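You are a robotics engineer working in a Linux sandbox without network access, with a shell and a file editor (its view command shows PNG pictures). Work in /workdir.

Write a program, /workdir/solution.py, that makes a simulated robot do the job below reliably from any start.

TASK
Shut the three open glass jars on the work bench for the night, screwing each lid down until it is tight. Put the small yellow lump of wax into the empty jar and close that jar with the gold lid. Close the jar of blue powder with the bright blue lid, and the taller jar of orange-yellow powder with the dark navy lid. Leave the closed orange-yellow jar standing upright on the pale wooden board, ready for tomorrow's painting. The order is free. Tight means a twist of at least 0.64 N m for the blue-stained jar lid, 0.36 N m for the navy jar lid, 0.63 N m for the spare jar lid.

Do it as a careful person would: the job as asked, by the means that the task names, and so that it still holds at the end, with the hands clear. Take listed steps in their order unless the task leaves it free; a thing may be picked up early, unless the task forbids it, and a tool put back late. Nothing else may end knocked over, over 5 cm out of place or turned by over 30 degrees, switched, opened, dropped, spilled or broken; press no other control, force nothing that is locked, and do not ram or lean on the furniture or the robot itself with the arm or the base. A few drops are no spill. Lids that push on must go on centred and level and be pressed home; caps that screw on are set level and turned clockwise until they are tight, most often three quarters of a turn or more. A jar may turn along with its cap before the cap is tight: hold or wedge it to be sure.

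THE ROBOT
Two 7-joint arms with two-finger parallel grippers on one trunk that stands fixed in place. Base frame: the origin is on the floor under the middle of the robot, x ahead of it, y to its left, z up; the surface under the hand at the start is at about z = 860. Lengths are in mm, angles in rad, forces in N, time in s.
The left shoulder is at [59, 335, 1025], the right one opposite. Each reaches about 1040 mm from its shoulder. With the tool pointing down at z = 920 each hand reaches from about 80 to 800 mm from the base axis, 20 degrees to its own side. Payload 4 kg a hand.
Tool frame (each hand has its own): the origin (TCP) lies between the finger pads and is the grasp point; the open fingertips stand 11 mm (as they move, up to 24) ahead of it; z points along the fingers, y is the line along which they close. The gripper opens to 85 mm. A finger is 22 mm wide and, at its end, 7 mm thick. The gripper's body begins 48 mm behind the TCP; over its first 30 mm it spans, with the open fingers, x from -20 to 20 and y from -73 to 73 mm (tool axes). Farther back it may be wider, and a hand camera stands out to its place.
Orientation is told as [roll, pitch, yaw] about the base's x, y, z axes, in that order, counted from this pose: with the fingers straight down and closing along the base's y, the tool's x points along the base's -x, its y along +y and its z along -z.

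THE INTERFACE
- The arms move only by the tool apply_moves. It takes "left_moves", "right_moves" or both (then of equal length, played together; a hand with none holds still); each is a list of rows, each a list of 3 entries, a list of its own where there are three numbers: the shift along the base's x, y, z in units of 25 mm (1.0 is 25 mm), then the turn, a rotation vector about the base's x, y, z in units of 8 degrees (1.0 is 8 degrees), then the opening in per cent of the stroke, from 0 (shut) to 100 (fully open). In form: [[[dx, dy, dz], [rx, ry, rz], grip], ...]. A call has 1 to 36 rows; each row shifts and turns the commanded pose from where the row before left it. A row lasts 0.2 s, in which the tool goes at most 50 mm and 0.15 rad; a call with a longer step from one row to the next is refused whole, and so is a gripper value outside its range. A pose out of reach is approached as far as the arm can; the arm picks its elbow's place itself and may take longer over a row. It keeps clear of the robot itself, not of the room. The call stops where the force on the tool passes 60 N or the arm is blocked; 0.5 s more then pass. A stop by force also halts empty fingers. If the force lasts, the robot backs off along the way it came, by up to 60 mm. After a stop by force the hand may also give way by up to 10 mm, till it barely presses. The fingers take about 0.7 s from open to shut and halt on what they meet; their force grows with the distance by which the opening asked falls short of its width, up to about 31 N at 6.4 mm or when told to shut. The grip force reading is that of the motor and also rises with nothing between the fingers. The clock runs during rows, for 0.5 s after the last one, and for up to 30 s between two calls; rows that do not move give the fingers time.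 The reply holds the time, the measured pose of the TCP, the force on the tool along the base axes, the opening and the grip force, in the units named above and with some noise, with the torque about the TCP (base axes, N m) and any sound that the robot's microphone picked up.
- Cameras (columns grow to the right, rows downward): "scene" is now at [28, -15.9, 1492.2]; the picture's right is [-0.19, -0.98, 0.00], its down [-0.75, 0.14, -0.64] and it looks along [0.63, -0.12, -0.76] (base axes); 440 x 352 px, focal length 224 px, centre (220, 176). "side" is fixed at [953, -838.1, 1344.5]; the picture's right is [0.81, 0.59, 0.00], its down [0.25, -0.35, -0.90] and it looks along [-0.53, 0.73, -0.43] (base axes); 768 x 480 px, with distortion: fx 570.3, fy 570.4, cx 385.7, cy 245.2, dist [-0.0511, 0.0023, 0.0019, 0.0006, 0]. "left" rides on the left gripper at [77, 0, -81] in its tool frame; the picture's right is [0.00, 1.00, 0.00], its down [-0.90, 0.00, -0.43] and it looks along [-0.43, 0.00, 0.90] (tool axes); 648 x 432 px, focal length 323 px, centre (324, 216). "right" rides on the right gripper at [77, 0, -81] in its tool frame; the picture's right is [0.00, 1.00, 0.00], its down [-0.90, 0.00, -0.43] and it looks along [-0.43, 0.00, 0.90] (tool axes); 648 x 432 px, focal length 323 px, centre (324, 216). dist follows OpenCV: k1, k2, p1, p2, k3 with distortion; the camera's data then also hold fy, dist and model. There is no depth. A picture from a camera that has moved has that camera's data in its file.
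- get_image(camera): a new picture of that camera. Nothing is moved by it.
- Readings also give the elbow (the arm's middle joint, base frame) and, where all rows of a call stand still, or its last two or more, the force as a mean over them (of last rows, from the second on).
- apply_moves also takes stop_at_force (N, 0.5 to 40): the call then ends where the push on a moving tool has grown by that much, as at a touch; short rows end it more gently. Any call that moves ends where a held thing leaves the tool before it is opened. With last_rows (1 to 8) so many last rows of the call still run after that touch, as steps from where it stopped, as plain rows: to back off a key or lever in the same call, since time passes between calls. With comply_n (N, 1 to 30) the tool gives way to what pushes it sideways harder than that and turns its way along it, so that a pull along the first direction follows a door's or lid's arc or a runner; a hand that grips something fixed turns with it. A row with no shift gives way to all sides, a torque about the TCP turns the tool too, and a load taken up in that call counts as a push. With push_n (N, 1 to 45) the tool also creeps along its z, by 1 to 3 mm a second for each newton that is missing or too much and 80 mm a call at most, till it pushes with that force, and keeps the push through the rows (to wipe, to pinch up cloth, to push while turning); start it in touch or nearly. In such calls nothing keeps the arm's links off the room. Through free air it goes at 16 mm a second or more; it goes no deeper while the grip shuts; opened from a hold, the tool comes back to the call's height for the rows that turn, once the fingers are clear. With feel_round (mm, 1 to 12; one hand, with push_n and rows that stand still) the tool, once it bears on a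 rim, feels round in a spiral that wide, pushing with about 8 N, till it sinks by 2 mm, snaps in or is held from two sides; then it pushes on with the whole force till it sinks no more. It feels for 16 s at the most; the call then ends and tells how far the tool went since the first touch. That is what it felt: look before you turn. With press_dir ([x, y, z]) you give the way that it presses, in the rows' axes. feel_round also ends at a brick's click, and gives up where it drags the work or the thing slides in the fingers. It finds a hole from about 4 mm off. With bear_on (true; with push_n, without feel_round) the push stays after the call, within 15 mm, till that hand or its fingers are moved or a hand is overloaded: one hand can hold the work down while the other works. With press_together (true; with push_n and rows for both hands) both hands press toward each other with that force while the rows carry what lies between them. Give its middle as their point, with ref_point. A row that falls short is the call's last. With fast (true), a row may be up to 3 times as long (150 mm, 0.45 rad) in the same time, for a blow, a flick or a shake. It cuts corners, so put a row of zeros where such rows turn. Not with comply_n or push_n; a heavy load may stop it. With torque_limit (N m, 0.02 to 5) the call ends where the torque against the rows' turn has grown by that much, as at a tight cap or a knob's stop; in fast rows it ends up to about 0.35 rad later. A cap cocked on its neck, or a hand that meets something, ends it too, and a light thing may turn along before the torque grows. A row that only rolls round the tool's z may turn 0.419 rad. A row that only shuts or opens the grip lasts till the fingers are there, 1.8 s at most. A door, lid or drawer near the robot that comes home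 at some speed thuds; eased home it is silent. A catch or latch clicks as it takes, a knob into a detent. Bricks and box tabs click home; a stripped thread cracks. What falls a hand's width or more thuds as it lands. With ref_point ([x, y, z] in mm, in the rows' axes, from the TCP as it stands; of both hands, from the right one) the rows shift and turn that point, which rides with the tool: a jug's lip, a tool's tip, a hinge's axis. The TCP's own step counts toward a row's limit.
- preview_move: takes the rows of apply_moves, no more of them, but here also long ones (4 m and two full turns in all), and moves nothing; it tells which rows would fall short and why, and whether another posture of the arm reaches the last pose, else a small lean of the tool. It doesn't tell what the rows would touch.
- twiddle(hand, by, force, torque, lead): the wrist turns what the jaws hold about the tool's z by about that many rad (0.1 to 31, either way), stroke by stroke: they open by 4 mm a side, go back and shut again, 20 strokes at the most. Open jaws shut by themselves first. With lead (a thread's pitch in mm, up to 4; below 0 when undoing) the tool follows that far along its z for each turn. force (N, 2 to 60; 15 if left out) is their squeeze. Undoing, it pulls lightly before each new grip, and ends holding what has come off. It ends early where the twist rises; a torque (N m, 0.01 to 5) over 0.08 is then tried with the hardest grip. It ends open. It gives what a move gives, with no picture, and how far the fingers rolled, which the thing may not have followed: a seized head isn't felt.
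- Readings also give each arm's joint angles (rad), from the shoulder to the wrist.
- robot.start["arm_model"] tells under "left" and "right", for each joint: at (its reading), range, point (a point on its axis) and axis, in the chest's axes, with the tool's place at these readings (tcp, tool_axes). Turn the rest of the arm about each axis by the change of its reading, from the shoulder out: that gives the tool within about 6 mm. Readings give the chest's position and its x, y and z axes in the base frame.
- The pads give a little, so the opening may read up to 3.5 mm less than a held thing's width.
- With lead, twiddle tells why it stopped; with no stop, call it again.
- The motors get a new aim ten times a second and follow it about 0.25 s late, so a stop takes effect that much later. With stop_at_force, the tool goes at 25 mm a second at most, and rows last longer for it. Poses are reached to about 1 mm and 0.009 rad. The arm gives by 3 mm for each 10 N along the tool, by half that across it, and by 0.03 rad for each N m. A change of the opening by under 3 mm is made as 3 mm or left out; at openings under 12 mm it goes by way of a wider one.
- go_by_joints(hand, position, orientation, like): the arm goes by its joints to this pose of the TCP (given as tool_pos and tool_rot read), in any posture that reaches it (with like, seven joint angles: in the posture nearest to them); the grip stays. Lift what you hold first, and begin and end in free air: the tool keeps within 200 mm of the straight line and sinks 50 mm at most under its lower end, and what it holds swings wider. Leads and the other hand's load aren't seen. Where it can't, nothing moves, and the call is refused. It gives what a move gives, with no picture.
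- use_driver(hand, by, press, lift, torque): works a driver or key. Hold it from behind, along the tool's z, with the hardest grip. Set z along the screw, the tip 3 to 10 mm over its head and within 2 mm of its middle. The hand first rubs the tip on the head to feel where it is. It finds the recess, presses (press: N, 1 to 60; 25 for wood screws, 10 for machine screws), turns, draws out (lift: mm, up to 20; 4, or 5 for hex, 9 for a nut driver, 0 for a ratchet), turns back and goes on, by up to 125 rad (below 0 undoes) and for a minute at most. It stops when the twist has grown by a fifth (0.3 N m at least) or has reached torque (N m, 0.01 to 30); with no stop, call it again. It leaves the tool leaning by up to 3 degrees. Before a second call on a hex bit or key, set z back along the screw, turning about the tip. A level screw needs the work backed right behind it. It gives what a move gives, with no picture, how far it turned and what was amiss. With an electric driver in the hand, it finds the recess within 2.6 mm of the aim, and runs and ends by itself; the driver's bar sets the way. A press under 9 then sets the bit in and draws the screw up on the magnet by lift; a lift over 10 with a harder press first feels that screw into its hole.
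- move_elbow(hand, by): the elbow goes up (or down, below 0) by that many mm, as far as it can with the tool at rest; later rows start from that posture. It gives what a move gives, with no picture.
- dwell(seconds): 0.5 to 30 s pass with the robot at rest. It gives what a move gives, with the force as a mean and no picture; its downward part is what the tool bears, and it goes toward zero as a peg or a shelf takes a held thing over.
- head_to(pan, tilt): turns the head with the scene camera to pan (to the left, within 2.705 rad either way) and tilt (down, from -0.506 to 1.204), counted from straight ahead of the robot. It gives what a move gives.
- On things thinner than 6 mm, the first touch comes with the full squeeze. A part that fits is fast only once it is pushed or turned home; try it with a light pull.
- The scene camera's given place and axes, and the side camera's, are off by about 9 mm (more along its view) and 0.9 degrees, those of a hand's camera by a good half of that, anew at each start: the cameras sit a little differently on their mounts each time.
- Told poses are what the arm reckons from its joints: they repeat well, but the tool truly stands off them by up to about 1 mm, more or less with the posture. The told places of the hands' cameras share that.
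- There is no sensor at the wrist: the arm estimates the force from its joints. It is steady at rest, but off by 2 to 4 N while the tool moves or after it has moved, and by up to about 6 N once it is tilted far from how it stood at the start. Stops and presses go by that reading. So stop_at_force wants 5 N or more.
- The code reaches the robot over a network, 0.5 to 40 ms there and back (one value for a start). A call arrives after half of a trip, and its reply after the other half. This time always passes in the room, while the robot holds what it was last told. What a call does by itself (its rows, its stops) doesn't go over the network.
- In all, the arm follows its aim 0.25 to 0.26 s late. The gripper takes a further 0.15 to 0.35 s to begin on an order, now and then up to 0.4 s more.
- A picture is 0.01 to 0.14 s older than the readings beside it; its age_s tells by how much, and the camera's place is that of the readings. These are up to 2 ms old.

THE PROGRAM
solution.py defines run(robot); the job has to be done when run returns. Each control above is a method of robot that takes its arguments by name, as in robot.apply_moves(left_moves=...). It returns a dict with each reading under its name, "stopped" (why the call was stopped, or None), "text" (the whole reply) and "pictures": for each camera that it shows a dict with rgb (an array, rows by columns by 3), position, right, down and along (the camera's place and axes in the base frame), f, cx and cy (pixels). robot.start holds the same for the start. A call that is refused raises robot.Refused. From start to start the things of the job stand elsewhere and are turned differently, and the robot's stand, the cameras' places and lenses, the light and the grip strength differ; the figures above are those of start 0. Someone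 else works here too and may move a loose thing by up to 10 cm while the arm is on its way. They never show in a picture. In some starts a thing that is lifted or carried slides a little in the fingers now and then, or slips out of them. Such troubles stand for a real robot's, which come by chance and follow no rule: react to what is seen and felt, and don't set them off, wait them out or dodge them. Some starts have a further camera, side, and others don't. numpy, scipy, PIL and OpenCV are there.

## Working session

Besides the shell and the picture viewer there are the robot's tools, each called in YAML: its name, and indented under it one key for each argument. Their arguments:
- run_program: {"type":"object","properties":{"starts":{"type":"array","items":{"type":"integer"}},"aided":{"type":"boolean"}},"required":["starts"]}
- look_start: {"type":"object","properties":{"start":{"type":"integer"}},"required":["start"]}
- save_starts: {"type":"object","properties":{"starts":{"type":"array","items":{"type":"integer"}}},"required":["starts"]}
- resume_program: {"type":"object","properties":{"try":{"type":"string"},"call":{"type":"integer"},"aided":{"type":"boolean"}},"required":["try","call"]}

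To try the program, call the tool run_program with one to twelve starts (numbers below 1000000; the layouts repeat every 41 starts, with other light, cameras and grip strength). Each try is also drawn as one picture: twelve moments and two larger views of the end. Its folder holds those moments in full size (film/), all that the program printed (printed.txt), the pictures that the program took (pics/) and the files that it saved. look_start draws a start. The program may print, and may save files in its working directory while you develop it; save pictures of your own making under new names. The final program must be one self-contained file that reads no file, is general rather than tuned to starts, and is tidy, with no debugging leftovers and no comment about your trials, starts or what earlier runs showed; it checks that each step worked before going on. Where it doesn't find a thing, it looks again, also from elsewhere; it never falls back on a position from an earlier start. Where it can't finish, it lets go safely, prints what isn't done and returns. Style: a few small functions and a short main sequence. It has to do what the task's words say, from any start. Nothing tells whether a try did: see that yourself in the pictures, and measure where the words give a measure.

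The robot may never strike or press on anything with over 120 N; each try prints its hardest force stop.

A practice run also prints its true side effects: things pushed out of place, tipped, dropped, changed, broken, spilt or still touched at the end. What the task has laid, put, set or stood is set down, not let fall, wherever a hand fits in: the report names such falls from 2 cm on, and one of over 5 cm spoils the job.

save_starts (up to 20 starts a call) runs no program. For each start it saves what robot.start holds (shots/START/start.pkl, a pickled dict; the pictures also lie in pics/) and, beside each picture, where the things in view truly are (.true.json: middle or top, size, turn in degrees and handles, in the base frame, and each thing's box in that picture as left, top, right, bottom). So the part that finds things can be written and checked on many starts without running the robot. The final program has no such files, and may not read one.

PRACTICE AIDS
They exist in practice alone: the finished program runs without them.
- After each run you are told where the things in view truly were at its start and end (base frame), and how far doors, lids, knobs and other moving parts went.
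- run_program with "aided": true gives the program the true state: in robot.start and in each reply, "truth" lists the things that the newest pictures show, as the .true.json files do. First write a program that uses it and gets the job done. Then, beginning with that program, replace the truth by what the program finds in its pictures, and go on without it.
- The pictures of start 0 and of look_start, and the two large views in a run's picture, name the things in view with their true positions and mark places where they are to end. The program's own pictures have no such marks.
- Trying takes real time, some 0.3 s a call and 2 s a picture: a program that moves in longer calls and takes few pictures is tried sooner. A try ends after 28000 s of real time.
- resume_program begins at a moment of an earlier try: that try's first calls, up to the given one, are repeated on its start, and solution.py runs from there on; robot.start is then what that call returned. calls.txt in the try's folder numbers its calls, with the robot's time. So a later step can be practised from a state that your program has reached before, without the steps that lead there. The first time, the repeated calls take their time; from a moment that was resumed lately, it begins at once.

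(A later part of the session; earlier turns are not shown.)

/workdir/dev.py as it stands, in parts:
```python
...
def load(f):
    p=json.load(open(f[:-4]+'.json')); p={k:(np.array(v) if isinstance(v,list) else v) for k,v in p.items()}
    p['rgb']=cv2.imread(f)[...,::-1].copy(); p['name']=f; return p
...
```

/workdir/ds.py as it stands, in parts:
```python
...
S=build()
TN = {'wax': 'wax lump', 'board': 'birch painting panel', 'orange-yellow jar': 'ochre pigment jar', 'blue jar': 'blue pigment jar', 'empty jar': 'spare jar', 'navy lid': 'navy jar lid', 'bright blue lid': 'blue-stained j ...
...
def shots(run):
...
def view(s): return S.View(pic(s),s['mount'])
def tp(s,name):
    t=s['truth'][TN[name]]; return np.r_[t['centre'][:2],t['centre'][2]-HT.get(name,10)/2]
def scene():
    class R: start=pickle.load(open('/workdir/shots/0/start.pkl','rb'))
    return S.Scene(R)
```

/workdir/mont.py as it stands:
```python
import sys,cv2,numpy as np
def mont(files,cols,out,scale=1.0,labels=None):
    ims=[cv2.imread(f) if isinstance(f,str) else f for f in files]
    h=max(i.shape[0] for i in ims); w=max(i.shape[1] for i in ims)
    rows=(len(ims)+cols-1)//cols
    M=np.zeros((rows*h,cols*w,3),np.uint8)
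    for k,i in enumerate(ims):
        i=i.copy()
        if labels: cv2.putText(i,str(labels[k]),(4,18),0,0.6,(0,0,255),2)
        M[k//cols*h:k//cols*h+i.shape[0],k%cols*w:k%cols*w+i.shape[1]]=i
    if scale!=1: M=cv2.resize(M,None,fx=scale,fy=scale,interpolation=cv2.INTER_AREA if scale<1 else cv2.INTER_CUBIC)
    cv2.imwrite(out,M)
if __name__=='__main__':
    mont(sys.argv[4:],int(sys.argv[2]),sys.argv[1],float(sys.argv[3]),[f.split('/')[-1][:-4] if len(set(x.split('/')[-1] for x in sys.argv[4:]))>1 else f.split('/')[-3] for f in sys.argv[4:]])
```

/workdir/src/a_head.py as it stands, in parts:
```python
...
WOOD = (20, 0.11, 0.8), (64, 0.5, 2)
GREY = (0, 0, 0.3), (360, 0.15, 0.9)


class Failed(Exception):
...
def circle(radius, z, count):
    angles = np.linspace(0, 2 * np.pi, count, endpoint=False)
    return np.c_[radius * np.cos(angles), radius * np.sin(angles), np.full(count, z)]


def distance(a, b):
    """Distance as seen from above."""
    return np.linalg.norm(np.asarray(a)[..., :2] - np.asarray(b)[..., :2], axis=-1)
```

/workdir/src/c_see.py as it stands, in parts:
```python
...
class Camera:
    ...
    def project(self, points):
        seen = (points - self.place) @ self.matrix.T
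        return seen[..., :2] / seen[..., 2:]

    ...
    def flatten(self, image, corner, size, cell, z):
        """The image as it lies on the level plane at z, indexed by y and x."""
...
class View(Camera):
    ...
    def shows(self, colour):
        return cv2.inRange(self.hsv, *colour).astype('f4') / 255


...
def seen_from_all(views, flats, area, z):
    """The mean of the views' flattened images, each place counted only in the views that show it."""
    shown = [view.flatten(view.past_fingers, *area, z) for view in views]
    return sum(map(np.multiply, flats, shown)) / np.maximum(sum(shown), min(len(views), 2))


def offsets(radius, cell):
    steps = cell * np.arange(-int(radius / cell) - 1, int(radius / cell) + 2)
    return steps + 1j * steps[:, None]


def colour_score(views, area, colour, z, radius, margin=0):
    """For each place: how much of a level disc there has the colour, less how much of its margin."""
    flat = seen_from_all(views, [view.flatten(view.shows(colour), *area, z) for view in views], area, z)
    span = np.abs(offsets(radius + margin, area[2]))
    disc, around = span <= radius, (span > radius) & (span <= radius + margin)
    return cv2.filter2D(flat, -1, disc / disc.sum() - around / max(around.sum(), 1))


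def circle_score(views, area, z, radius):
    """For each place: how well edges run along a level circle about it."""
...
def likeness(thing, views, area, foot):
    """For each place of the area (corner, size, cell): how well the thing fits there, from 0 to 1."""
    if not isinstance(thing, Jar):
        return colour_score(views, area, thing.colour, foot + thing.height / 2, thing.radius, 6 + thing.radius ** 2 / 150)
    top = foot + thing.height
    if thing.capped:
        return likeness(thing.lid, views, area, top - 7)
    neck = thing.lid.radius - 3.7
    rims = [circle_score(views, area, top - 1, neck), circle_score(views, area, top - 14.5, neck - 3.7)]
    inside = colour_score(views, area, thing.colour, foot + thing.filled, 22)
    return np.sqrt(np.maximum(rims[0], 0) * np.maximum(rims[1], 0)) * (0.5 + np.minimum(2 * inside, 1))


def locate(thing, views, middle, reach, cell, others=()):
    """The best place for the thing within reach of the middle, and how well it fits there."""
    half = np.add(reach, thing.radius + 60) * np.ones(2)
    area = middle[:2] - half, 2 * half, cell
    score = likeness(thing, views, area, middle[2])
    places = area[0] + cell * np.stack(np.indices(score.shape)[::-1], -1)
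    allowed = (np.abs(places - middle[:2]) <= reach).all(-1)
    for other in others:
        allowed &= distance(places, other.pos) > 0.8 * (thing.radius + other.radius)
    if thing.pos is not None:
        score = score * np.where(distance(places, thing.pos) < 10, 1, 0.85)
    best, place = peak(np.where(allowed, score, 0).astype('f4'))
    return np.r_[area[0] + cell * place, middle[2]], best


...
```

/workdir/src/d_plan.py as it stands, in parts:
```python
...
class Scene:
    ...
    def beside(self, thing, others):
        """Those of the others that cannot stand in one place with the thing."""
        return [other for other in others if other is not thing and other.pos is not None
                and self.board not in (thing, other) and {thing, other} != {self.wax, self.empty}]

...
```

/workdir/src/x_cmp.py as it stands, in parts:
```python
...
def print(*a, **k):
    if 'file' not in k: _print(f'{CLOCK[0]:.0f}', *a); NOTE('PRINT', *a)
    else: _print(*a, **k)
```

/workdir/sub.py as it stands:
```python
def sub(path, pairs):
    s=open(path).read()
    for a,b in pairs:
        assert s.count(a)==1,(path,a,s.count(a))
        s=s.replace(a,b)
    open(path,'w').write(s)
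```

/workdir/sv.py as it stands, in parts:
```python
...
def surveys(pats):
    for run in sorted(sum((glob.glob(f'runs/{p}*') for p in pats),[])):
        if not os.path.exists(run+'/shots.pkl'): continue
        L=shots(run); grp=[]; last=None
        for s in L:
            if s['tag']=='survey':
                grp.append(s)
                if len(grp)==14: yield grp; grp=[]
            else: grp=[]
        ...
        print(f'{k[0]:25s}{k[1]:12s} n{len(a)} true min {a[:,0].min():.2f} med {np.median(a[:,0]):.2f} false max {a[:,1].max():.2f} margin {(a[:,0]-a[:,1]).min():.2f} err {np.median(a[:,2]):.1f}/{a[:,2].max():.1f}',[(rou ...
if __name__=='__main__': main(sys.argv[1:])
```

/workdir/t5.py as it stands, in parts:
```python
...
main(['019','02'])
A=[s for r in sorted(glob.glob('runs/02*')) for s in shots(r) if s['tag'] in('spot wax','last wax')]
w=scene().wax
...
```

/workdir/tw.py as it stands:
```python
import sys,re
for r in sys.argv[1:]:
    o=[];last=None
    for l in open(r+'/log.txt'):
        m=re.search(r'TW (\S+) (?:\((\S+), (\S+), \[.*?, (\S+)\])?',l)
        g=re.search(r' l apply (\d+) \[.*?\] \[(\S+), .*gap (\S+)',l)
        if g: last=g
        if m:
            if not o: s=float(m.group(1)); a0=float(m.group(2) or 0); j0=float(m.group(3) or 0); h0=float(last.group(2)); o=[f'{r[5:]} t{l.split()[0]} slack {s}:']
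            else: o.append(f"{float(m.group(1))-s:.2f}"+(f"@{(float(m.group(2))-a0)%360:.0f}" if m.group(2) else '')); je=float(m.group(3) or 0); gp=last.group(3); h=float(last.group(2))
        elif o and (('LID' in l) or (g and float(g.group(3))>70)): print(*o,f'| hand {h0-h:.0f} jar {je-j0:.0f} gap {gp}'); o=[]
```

```bash
cd /workdir; python - <<'E'
from sub import sub
sub('src/a_head.py',[("GREY = (0, 0, 0.3), (360, 0.15, 0.9)\n","GREY = (0, 0, 0.3), (360, 0.15, 0.9)\nCOLOURLESS = (0, 0, 0.2), (360, 0.22, 2)\n")])
sub('src/c_see.py',[('''def colour_score(views, area, colour, z, radius, margin=0):
    """For each place: how much of a level disc there has the colour, less how much of its margin."""
    flat = seen_from_all(views, [view.flatten(view.shows(colour), *area, z) for view in views], area, z)
    span = np.abs(offsets(radius + margin, area[2]))
    disc, around = span <= radius, (span > radius) & (span <= radius + margin)
    return cv2.filter2D(flat, -1, disc / disc.sum() - around / max(around.sum(), 1))
''','''def colour_share(views, area, colour, z, inner, outer):
    """For each place: how much of a level ring about it has the colour."""
    flat = seen_from_all(views, [view.flatten(view.shows(colour), *area, z) for view in views], area, z)
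    span = np.abs(offsets(outer, area[2]))
    ring = (inner <= span) & (span < outer)
    return cv2.filter2D(flat, -1, ring / ring.sum())
'''),('''        return colour_score(views, area, thing.colour, foot + thing.height / 2, thing.radius, 6 + thing.radius ** 2 / 150)
''','''        z, edge = foot + thing.height / 2, thing.radius
        fit = (colour_share(views, area, thing.colour, z, 0, edge)
               - colour_share(views, area, thing.colour, z, edge, edge + 6 + edge ** 2 / 150))
        # A small lump is told from a spot on something larger by lying on its own.
        return fit * colour_share(views, area, COLOURLESS, z, 11, 20) ** 2 if edge < 10 else fit
'''),("inside = colour_score(views, area, thing.colour, foot + thing.filled, 22)","inside = colour_share(views, area, thing.colour, foot + thing.filled, 0, 22)")])
E
cat > t6.py <<'E'
from ds import *
L=shots('runs/022_start14'); sc=scene(); ims=[]
for s in L:
    if s['tag']=='spot blue jar' and s['side']=='left':
        p=tp(s,'blue jar'); v=view(s); ar=(p[:2]-60,np.array([120,120]),0.5); top=946
        a=S.circle_score([v],ar,top-1,27.3); b=S.circle_score([v],ar,top-14.5,23.6); c=S.likeness(sc.blue,[v],ar,860)
        f=v.flatten(v.rgb,*ar,top-1)
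        row=[np.clip(f[...,::-1]*200,0,255).astype('u1')]+[cv2.applyColorMap((np.clip(x,0,1)*255).astype('u1'),cv2.COLORMAP_JET) for x in (a,b,c/1.2)]
        for r in row: cv2.drawMarker(r,(120,120),(255,255,255),0,9)
        cv2.circle(row[0],(120,120),55,(0,0,255),1)
        ims.append(np.hstack(row)); print(c[114:127,114:127].max(),c.max())
cv2.imwrite('v/a.png',cv2.resize(np.vstack(ims),None,fx=1.4,fy=1.4))
E
python t6.py
```

```text
0.9617492 0.98330045
0.8307724 0.8307724
0.7307179 0.7307179
0.99829495 1.0206386
```

View /workdir/v/a.png

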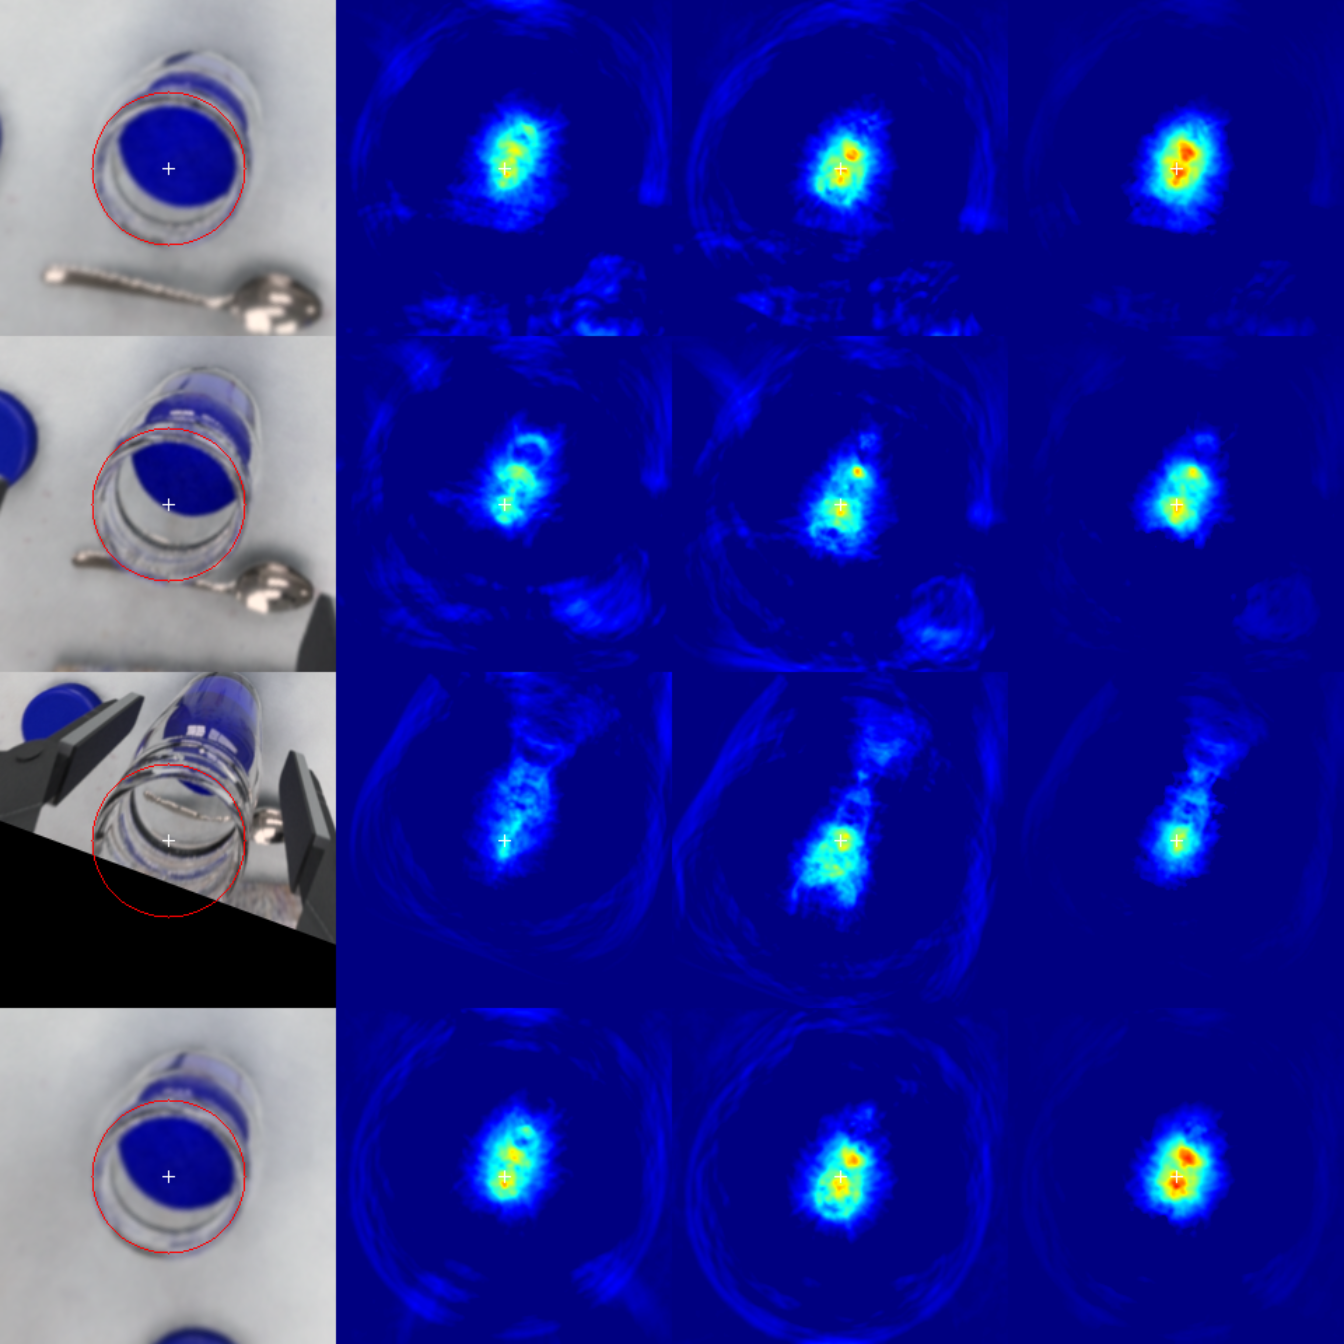

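```bash
cd /workdir; cat > sp.py <<'E'
# single-look scores over all saved runs
from ds import *
import multiprocessing as mp
cv2.setNumThreads(1)
def job(run):
    sc=scene(); T={t.name:t for t in sc.loose}; out=[]; rng=np.random.default_rng(0); L=shots(run)
    for i,s in enumerate(L):
        if not s['tag'].startswith('spot'): continue
        name=s['tag'][5:].replace(' capped',''); th=T[name]
        if isinstance(th,S.Jar): th.capped='capped' in s['tag']
        p=tp(s,name); p[2]=878 if p[2]>872 else 866 if name=='wax' and p[2]>863 else 860
        if name!='board' and s['pose'][2]-p[2]-th.height<25: continue
        v=view(s); th.pos=p+[*rng.normal(0,1.5,2),0]
        oth=[]
        for o in sc.beside(th,[t for t in sc.loose if TN[t.name] in s['truth'] and t is not th and setattr(t,'pos',tp(s,t.name)) is None]):
            if o.pos[2]<900 and not (o is sc.wax and o.pos[2]>863): oth.append(o)
        q,b=S.locate(th,[v],p,130,1,oth); th.pos=None
        class O: pos=p; radius=((15 if th.radius<20 else 28) if name!='board' else 70)/.8-th.radius
        q2,b2=S.locate(th,[v],p,130,1,[O]+oth)
        out.append((s['tag'],b,b2,float(S.distance(q,p)),s['file'][5:]))
    return out
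if __name__=='__main__':
    R={}
    with mp.Pool(2) as P:
        for o in P.map(job,sorted(sum((glob.glob(f'runs/{p}*') for p in sys.argv[1:]),[])),1):
            for x in o: R.setdefault(x[0],[]).append(x[1:])
    for k in sorted(R):
        a=np.array([x[:3] for x in R[k]]); w=sorted(R[k])[:2]; e=max(R[k],key=lambda x:x[2])
        print(f'{k:30s} n{len(a)} true {a[:,0].min():.2f}/{np.median(a[:,0]):.2f} false {a[:,1].max():.2f} margin {(a[:,0]-a[:,1]).min():.2f} err {np.median(a[:,2]):.1f}/{a[:,2].max():.1f}',[(round(x[0],2),x[3]) for x in w],e[3])
E
sed -i 's/np.where(distance(places, thing.pos) < 10, 1, 0.85)/np.where(distance(places, thing.pos) < 5, 1, 0.85)/' src/c_see.py; time python sp.py 02 | grep -v ^count
```

```text
spot blue jar                  n68 true 0.75/1.00 false 0.59 margin 0.35 err 1.4/3.2 [(0.75, '022_start14/pics/564_left.png'), (0.8, '021_start4/pics/258_right.png')] 022_start14/pics/577_left.png
spot blue jar capped           n57 true 0.88/0.95 false 0.28 margin 0.62 err 1.1/3.5 [(0.88, '020_start1/pics/503_right.png'), (0.89, '022_start15/pics/307_right.png')] 022_start46/pics/322_left.png
spot board                     n49 true 0.39/0.49 false 0.41 margin 0.05 err 3.5/6.9 [(0.39, '020_start2/pics/195_right.png'), (0.39, '020_start2/pics/421_right.png')] 020_start48/pics/575_right.png
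spot bright blue lid           n32 true 0.94/0.97 false 0.22 margin 0.74 err 1.5/4.8 [(0.94, '022_start14/pics/588_left.png'), (0.95, '022_start15/pics/259_left.png')] 022_start12/pics/286_left.png
spot empty jar                 n90 true 0.80/0.93 false 0.77 margin 0.14 err 1.3/3.0 [(0.8, '020_start3/pics/275_right.png'), (0.82, '020_start2/pics/238_left.png')] 020_start2/pics/200_left.png
spot empty jar capped          n45 true 0.92/0.96 false 0.50 margin 0.44 err 1.2/2.3 [(0.92, '022_start14/pics/452_right.png'), (0.93, '022_start11/pics/240_right.png')] 021_start8/pics/278_left.png
spot gold lid                  n32 true 0.90/0.96 false 0.23 margin 0.67 err 1.3/4.6 [(0.9, '022_start46/pics/198_left.png'), (0.92, '021_start8/pics/218_left.png')] 022_start46/pics/196_left.png
spot navy lid                  n38 true 0.90/0.95 false 0.24 margin 0.72 err 1.6/4.3 [(0.9, '022_start9/pics/074_left.png'), (0.9, '020_start48/pics/226_left.png')] 022_start46/pics/077_left.png
spot orange-yellow jar         n89 true 0.84/1.01 false 0.43 margin 0.52 err 0.9/3.2 [(0.84, '022_start9/pics/065_right.png'), (0.88, '022_start10/pics/119_right.png')] 020_start1/pics/046_left.png
spot orange-yellow jar capped  n100 true 0.46/0.93 false 0.24 margin 0.36 err 1.2/4.4 [(0.46, '022_start46/pics/131_left.png'), (0.59, '022_start46/pics/129_left.png')] 022_start46/pics/129_left.png
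spot wax                       n48 true 0.61/0.84 false 0.10 margin 0.61 err 1.2/4.0 [(0.61, '020_start2/pics/248_left.png'), (0.65, '022_start11/pics/180_left.png')] 022_start12/pics/194_left.png
real	0m58.473s
user	1m50.121s
sys	0m1.381s
```

```bash
cd /workdir; cat > t7.py <<'E'
from ds import *
ims=[]
for f,name,col in (('022_start46/pics/131_left.png','navy lid',S.NAVY),('022_start46/pics/129_left.png','navy lid',S.NAVY),('020_start2/pics/195_right.png','board',S.WOOD),('020_start2/pics/421_right.png','board',S.WOOD)):
    s=[s for s in shots('runs/'+f.split('/')[0]) if s['file'].endswith(f)][0]; v=view(s); im=cv2.imread(s['file']); m=v.shows(col)
    p=tp(s,name)+[0,0,10]
    px=v.project(p+np.vstack([S.circle(r,0,20) for r in ((5,12,20,26) if name!='board' else (45,55,62))])).round().astype(int)
    print(f,np.percentile(v.hsv[px[:,1].clip(0,431),px[:,0].clip(0,647)],[5,25,50,75,95],axis=0).T.round(2).tolist())
    ims+=[im,np.repeat((m*255).astype('u1')[...,None],3,2)]
mont(ims,4,'v/a.png',0.75)
E
python t7.py
```

```text
022_start46/pics/131_left.png [[237.85, 242.24, 242.84, 243.53, 244.52], [0.26, 0.27, 0.27, 0.29, 0.48], [0.37, 0.48, 0.49, 0.49, 0.5]]
022_start46/pics/129_left.png [[236.51, 241.27, 242.72, 243.64, 244.68], [0.27, 0.27, 0.28, 0.3, 0.54], [0.35, 0.48, 0.49, 0.49, 0.5]]
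020_start2/pics/195_right.png [[27.72, 29.1, 30.18, 239.46, 242.31], [0.29, 0.32, 0.35, 0.37, 0.42], [0.47, 0.48, 0.88, 1.02, 1.1]]
020_start2/pics/421_right.png [[27.99, 29.15, 30.14, 240.02, 243.17], [0.29, 0.31, 0.34, 0.38, 0.43], [0.47, 0.48, 0.89, 1.02, 1.1]]
```

View /workdir/v/a.png

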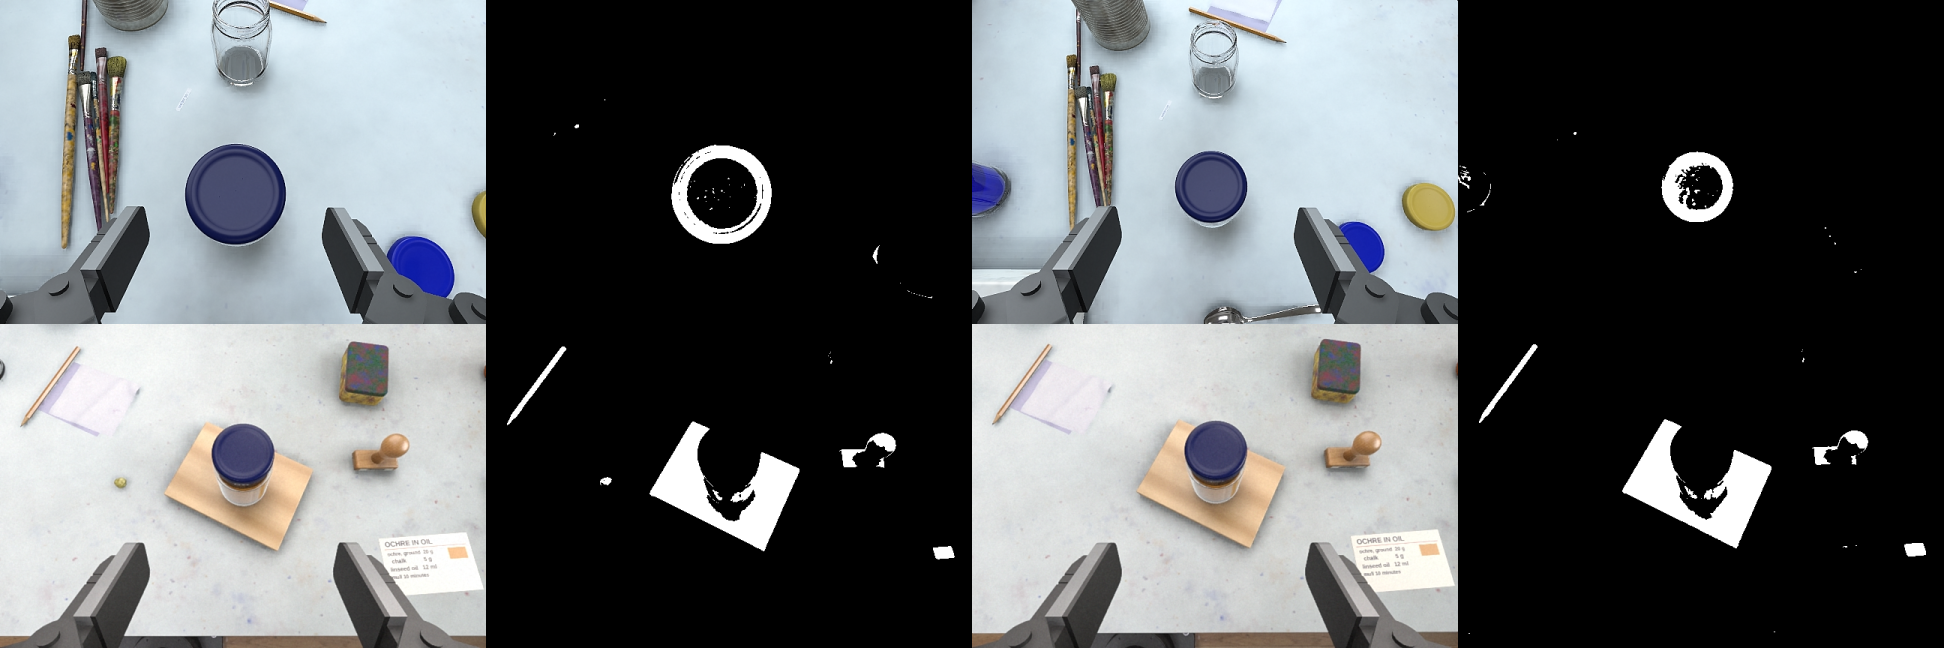

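```bash
cd /workdir; cat > t8.py <<'E'
from ds import *
import multiprocessing as mp
cv2.setNumThreads(1)
def job(run):
    out=[]; n=0
    for s in shots(run):
        if s['side']=='scene' or not s['tag'].startswith(('survey','spot')): continue
        n+=s['tag']=='survey'
        if s['tag']=='survey' and n>28: continue
        v=view(s)
        for name,r,h in (('navy lid',18,10),('bright blue lid',18,10),('gold lid',18,10),('wax',2.5,7),('board',50,18)):
            if TN[name] not in s['truth']: continue
            if s['tag']!='survey' and name.split()[0] not in s['tag'].replace('orange-yellow jar capped','navy').replace('blue jar capped','bright').replace('empty jar capped','gold'): continue
            if s['tag']!='survey' and name!='board' and s['pose'][2]-tp(s,name)[2]<45: continue
            P=tp(s,name)+S.circle(r,h,12)
            if ((P-v.place)@v.matrix[2]).min()<20: continue
            px=v.project(P).round().astype(int)
            if px.min()<0 or px[:,0].max()>647 or px[:,1].max()>431 or not v.past_fingers[px[:,1],px[:,0]].all(): continue
            c=v.hsv[px[:,1],px[:,0]]; m=np.median(c,0)
            hh={'navy lid':240,'bright blue lid':238,'gold lid':48,'wax':52,'board':32}[name]
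            if np.percentile(abs(c[:,0]-hh),70)>25: continue
            out.append((name,*m,m[1]*m[2],s['file'][5:]))
    return out
with mp.Pool(2) as P: O=sum(P.map(job,sorted(glob.glob('runs/019*')+glob.glob('runs/02*')),1),[])
pickle.dump(O,open('v/col.pkl','wb'))
for name in sorted({o[0] for o in O}):
    a=np.array([o[1:5] for o in O if o[0]==name]); print(name,len(a))
    for k,l in enumerate('HSVC'): print('   ',l,np.percentile(a[:,k],[0,1,5,50,95,99,100]).round(2))
E
python t8.py | grep -v ^count
```

```text
board 132
    H [17.2  18.31 22.87 30.94 33.68 39.23 41.69]
    S [0.08 0.09 0.12 0.28 0.33 0.34 0.35]
    V [0.84 0.89 0.97 1.13 1.24 1.3  1.32]
    C [0.09 0.1  0.14 0.31 0.35 0.36 0.36]
bright blue lid 241
    H [234.29 234.51 235.07 236.62 238.83 239.22 239.78]
    S [0.3  0.56 0.61 0.8  0.88 0.91 0.92]
    V [0.66 0.68 0.71 0.78 0.85 0.88 0.9 ]
    C [0.24 0.46 0.51 0.61 0.7  0.77 0.8 ]
gold lid 204
    H [41.97 42.49 43.22 44.01 44.9  46.34 48.68]
    S [0.5  0.51 0.54 0.62 0.64 0.65 0.66]
    V [0.75 0.76 0.78 0.87 0.95 0.97 0.99]
    C [0.45 0.47 0.48 0.53 0.57 0.59 0.61]
navy lid 327
    H [232.55 232.69 233.08 235.52 240.5  242.83 243.62]
    S [0.27 0.29 0.33 0.6  0.75 0.78 0.82]
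    V [0.3  0.31 0.34 0.41 0.54 0.56 0.59]
    C [0.13 0.15 0.17 0.23 0.29 0.3  0.31]
wax 210
    H [44.71 45.32 46.57 49.23 51.74 54.1  62.34]
    S [0.13 0.22 0.26 0.4  0.46 0.47 0.48]
    V [0.51 0.56 0.61 0.86 0.94 1.02 1.06]
    C [0.1  0.15 0.19 0.34 0.39 0.4  0.41]
```

```bash
cd /workdir; python - <<'E'
from ds import *
O=pickle.load(open('v/col.pkl','rb'))
B=sorted([o for o in O if o[0]=='board'],key=lambda o:o[2])[:16]
for o in B: print(np.round(o[1:5],2),o[5])
W=sorted([o for o in O if o[0]=='wax'],key=lambda o:o[2])[:10]
for o in W: print('wax',np.round(o[1:5],2),o[5])
mont(['runs/'+o[5] for o in B[:12:2]],3,'v/a.png',0.8)
E
```

```text
[25.77  0.08  1.1   0.09] 022_start9/pics/010_left.png
[39.97  0.09  1.03  0.09] 021_start4/pics/018_left.png
[26.11  0.1   1.06  0.11] 022_start9/pics/158_left.png
[17.2   0.11  1.12  0.12] 021_start4/pics/010_left.png
[19.8   0.11  1.3   0.14] 022_start46/pics/010_left.png
[18.22  0.11  1.19  0.13] 022_start15/pics/010_left.png
[20.76  0.12  1.24  0.14] 022_start10/pics/066_left.png
[24.09  0.12  1.24  0.15] 020_start2/pics/010_left.png
[22.67  0.13  1.23  0.16] 022_start14/pics/131_left.png
[19.83  0.14  1.22  0.17] 021_start5/pics/010_left.png
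[23.04  0.14  1.3   0.18] 022_start10/pics/010_left.png
[23.91  0.14  1.27  0.18] 022_start11/pics/010_left.png
[18.51  0.17  1.25  0.21] 019_start0/pics/010_left.png
[24.1   0.17  1.22  0.2 ] 019_start16/pics/010_left.png
[24.95  0.17  1.22  0.21] 021_start5/pics/201_left.png
[27.9   0.18  1.32  0.23] 021_start8/pics/010_left.png
wax [62.34  0.13  0.72  0.1 ] 021_start6/pics/192_left.png
wax [48.59  0.2   0.72  0.14] 019_start16/pics/005_left.png
wax [45.66  0.22  1.05  0.23] 019_start0/pics/010_left.png
wax [53.07  0.22  0.61  0.14] 020_start3/pics/260_right.png
wax [45.87  0.23  0.92  0.21] 022_start14/pics/010_left.png
wax [46.45  0.23  0.93  0.21] 022_start14/pics/131_left.png
wax [48.29  0.24  0.98  0.24] 020_start48/pics/010_left.png
wax [49.84  0.25  0.69  0.17] 020_start3/pics/267_right.png
wax [46.74  0.25  0.84  0.21] 019_start13/pics/010_left.png
wax [46.04  0.26  1.02  0.26] 022_start46/pics/010_left.png
```

View /workdir/v/a.png

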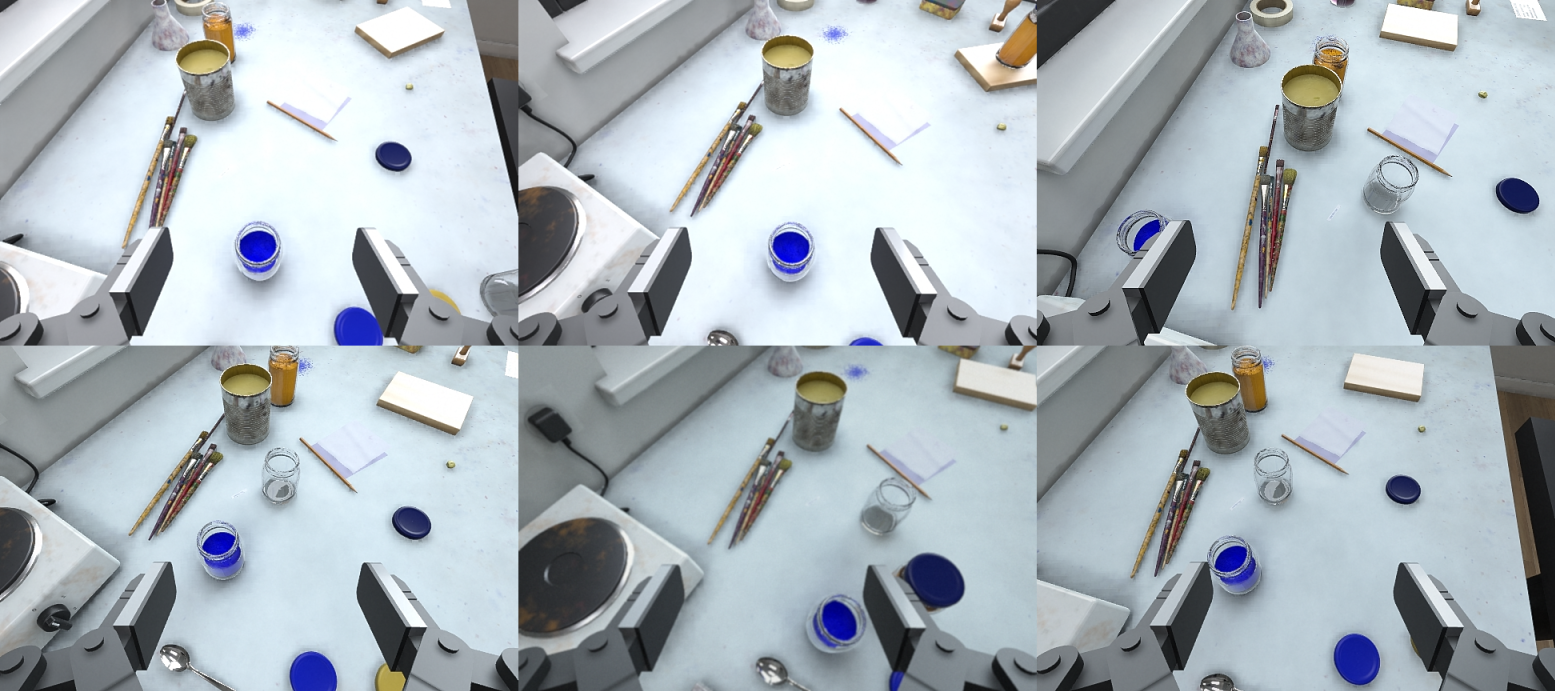

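```bash
cd /workdir; ls runs/022_start14 | head; sed -n 30,33p runs/022_start14/calls.txt | cut -c1-300; python tw.py runs/022_start{9,10,11,12,15,46,47} | cut -c5-260
```

```text
calls.txt
film
film.png
log.txt
pics
printed.txt
shots.pkl
solution.py
30 106.4 s go_by_joints
31 116.1 s go_by_joints
32 116.2 s get_image
33 117.4 s apply_moves
start9 t190.7 slack 0.09: 0.04@33 0.16@36 0.11@39 0.21@42 0.28@44 0.48@45 0.41@45 0.31@45 0.07@44 -0.04@44 0.77@44 0.62@45 0.52@45 | hand 62 jar -5 gap 61.9
start9 t485.5 slack -0.0: 0.44@30 0.54@32 0.57@35 0.64@38 0.71@40 0.72@42 0.64@42 0.52@42 0.14@42 0.70@45 0.32@45 0.64@45 0.84@45 0.99@45 0.90@45 | hand 65 jar -2 gap 61.2
start9 t988.0 slack -0.02: 0.47@34 0.46@36 0.52@38 0.54@39 0.47@40 0.30@39 0.50@39 0.59@40 0.56@42 0.77@45 0.94@45 1.19@45 | hand 62 jar -1 gap 60.8
start10 t312.6 slack -0.08: 0.32@31 0.32@34 0.29@37 0.29@39 0.27@42 0.47@44 0.96@44 | hand 47 jar 357 gap 63.2
start10 t511.5 slack -0.46: 0.53@27 0.60@30 0.71@33 0.78@35 0.85@37 0.90@39 0.90@40 | hand 42 jar -2 gap 61.6
start10 t633.7 slack -0.01: 0.44@33 0.49@36 0.56@38 0.61@40 0.19@40 0.49@42 0.53@44 0.51@45 0.40@45 0.14@44 0.07@45 0.49@45 0.85@45 1.03@45 1.01@45 | hand 71 jar -18 gap 60.8
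start11 t187.3 slack -0.4: 0.16@30 0.24@33 0.28@36 0.37@39 0.48@41 0.32@43 0.41@45 0.78@45 0.74@45 | hand 50 jar -3 gap 63.6
start11 t358.0 slack -0.4: 0.32@25 0.54@28 0.65@31 0.52@34 0.80@36 0.84@38 0.57@39 0.73@41 0.63@43 0.75@44 0.95@44 0.83@44 | hand 52 jar -2 gap 62.0
start11 t489.4 slack -0.47: 0.52@33 0.41@35 0.73@38 0.70@40 0.75@42 0.56@42 0.77@44 0.97@44 1.02@45 | hand 50 jar -3 gap 61.6
start12 t185.4 slack 0.12: 0.26@34 0.24@36 0.32@39 0.40@42 0.28@44 0.76@45 0.68@45 0.60@45 | hand 51 jar -1 gap 63.6
start12 t366.9 slack -0.05: 0.54@30 0.57@33 0.65@36 0.72@37 0.69@37 0.60@37 0.31@37 0.67@37 0.77@39 0.76@41 0.87@43 1.02@43 | hand 57 jar -3 gap 60.4
start12 t489.4 slack 0.01: 0.07@10 0.09@13 0.14@15 0.20@18 0.23@21 0.23@24 0.49@26 0.61@29 0.58@32 0.63@35 0.69@36 0.65@38 0.69@38 0.53@38 0.66@39 0.56@39 0.58@38 0.31@38 0.51@39 0.66@41 0.76@44 0.92@44 1.14@44 | hand 68 jar -9 gap 60.4
start15 t189.0 slack -0.12: 0.34@33 0.36@36 0.25@39 0.28@42 0.44@44 0.67@44 0.67@44 0.24@44 0.58@44 0.32@44 0.68@44 | hand 56 jar -12 gap 63.2
start15 t361.8 slack -0.2: 0.44@29 0.46@32 0.54@34 0.58@37 0.72@40 0.68@42 0.68@44 0.70@46 0.82@46 0.55@45 0.60@46 0.62@46 0.54@45 0.58@46 0.60@46 0.54@45 0.52@45 0.38@46 0.72@45 0.81@46 0.92@45 1.00@46 | hand 79 jar -13 gap 60.8
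start15 t460.7 slack -0.12: 0.44@33 0.46@36 0.52@37 0.62@39 0.74@42 0.72@44 0.79@45 0.52@45 0.74@44 0.48@45 0.48@45 0.72@45 0.82@45 1.10@45 | hand 64 jar -14 gap 60.8
start46 t188.3 slack -0.26: 0.35@33 0.38@36 0.36@38 0.37@41 0.44@43 0.58@45 0.66@44 0.60@45 | hand 50 jar 0 gap 63.2
start46 t378.9 slack -0.27: 0.43@30 0.52@33 0.51@36 0.57@38 0.63@40 0.69@43 0.67@45 0.65@45 0.61@45 1.07@45 | hand 53 jar -8 gap 61.6
start46 t497.3 slack -0.27: 0.30@29 0.35@31 0.50@34 0.54@36 0.62@39 0.64@42 0.64@44 0.69@45 0.61@45 0.39@44 0.17@45 0.65@44 1.18@44 | hand 62 jar -3 gap 60.4
start47 t187.1 slack -0.35: 0.25@30 0.28@33 0.30@35 0.30@38 0.30@41 0.31@44 0.59@45 1.19@45 | hand 47 jar -2 gap 63.4
start47 t341.9 slack -0.43: 0.47@32 0.49@35 0.62@38 0.67@40 0.69@43 0.67@44 1.13@44 | hand 47 jar -2 gap 61.7
start47 t463.0 slack -0.41: 0.41@32 0.58@33 0.64@36 0.73@39 0.75@41 0.72@43 0.86@45 0.96@44 1.08@45 | hand 51 jar -2 gap 60.7
```

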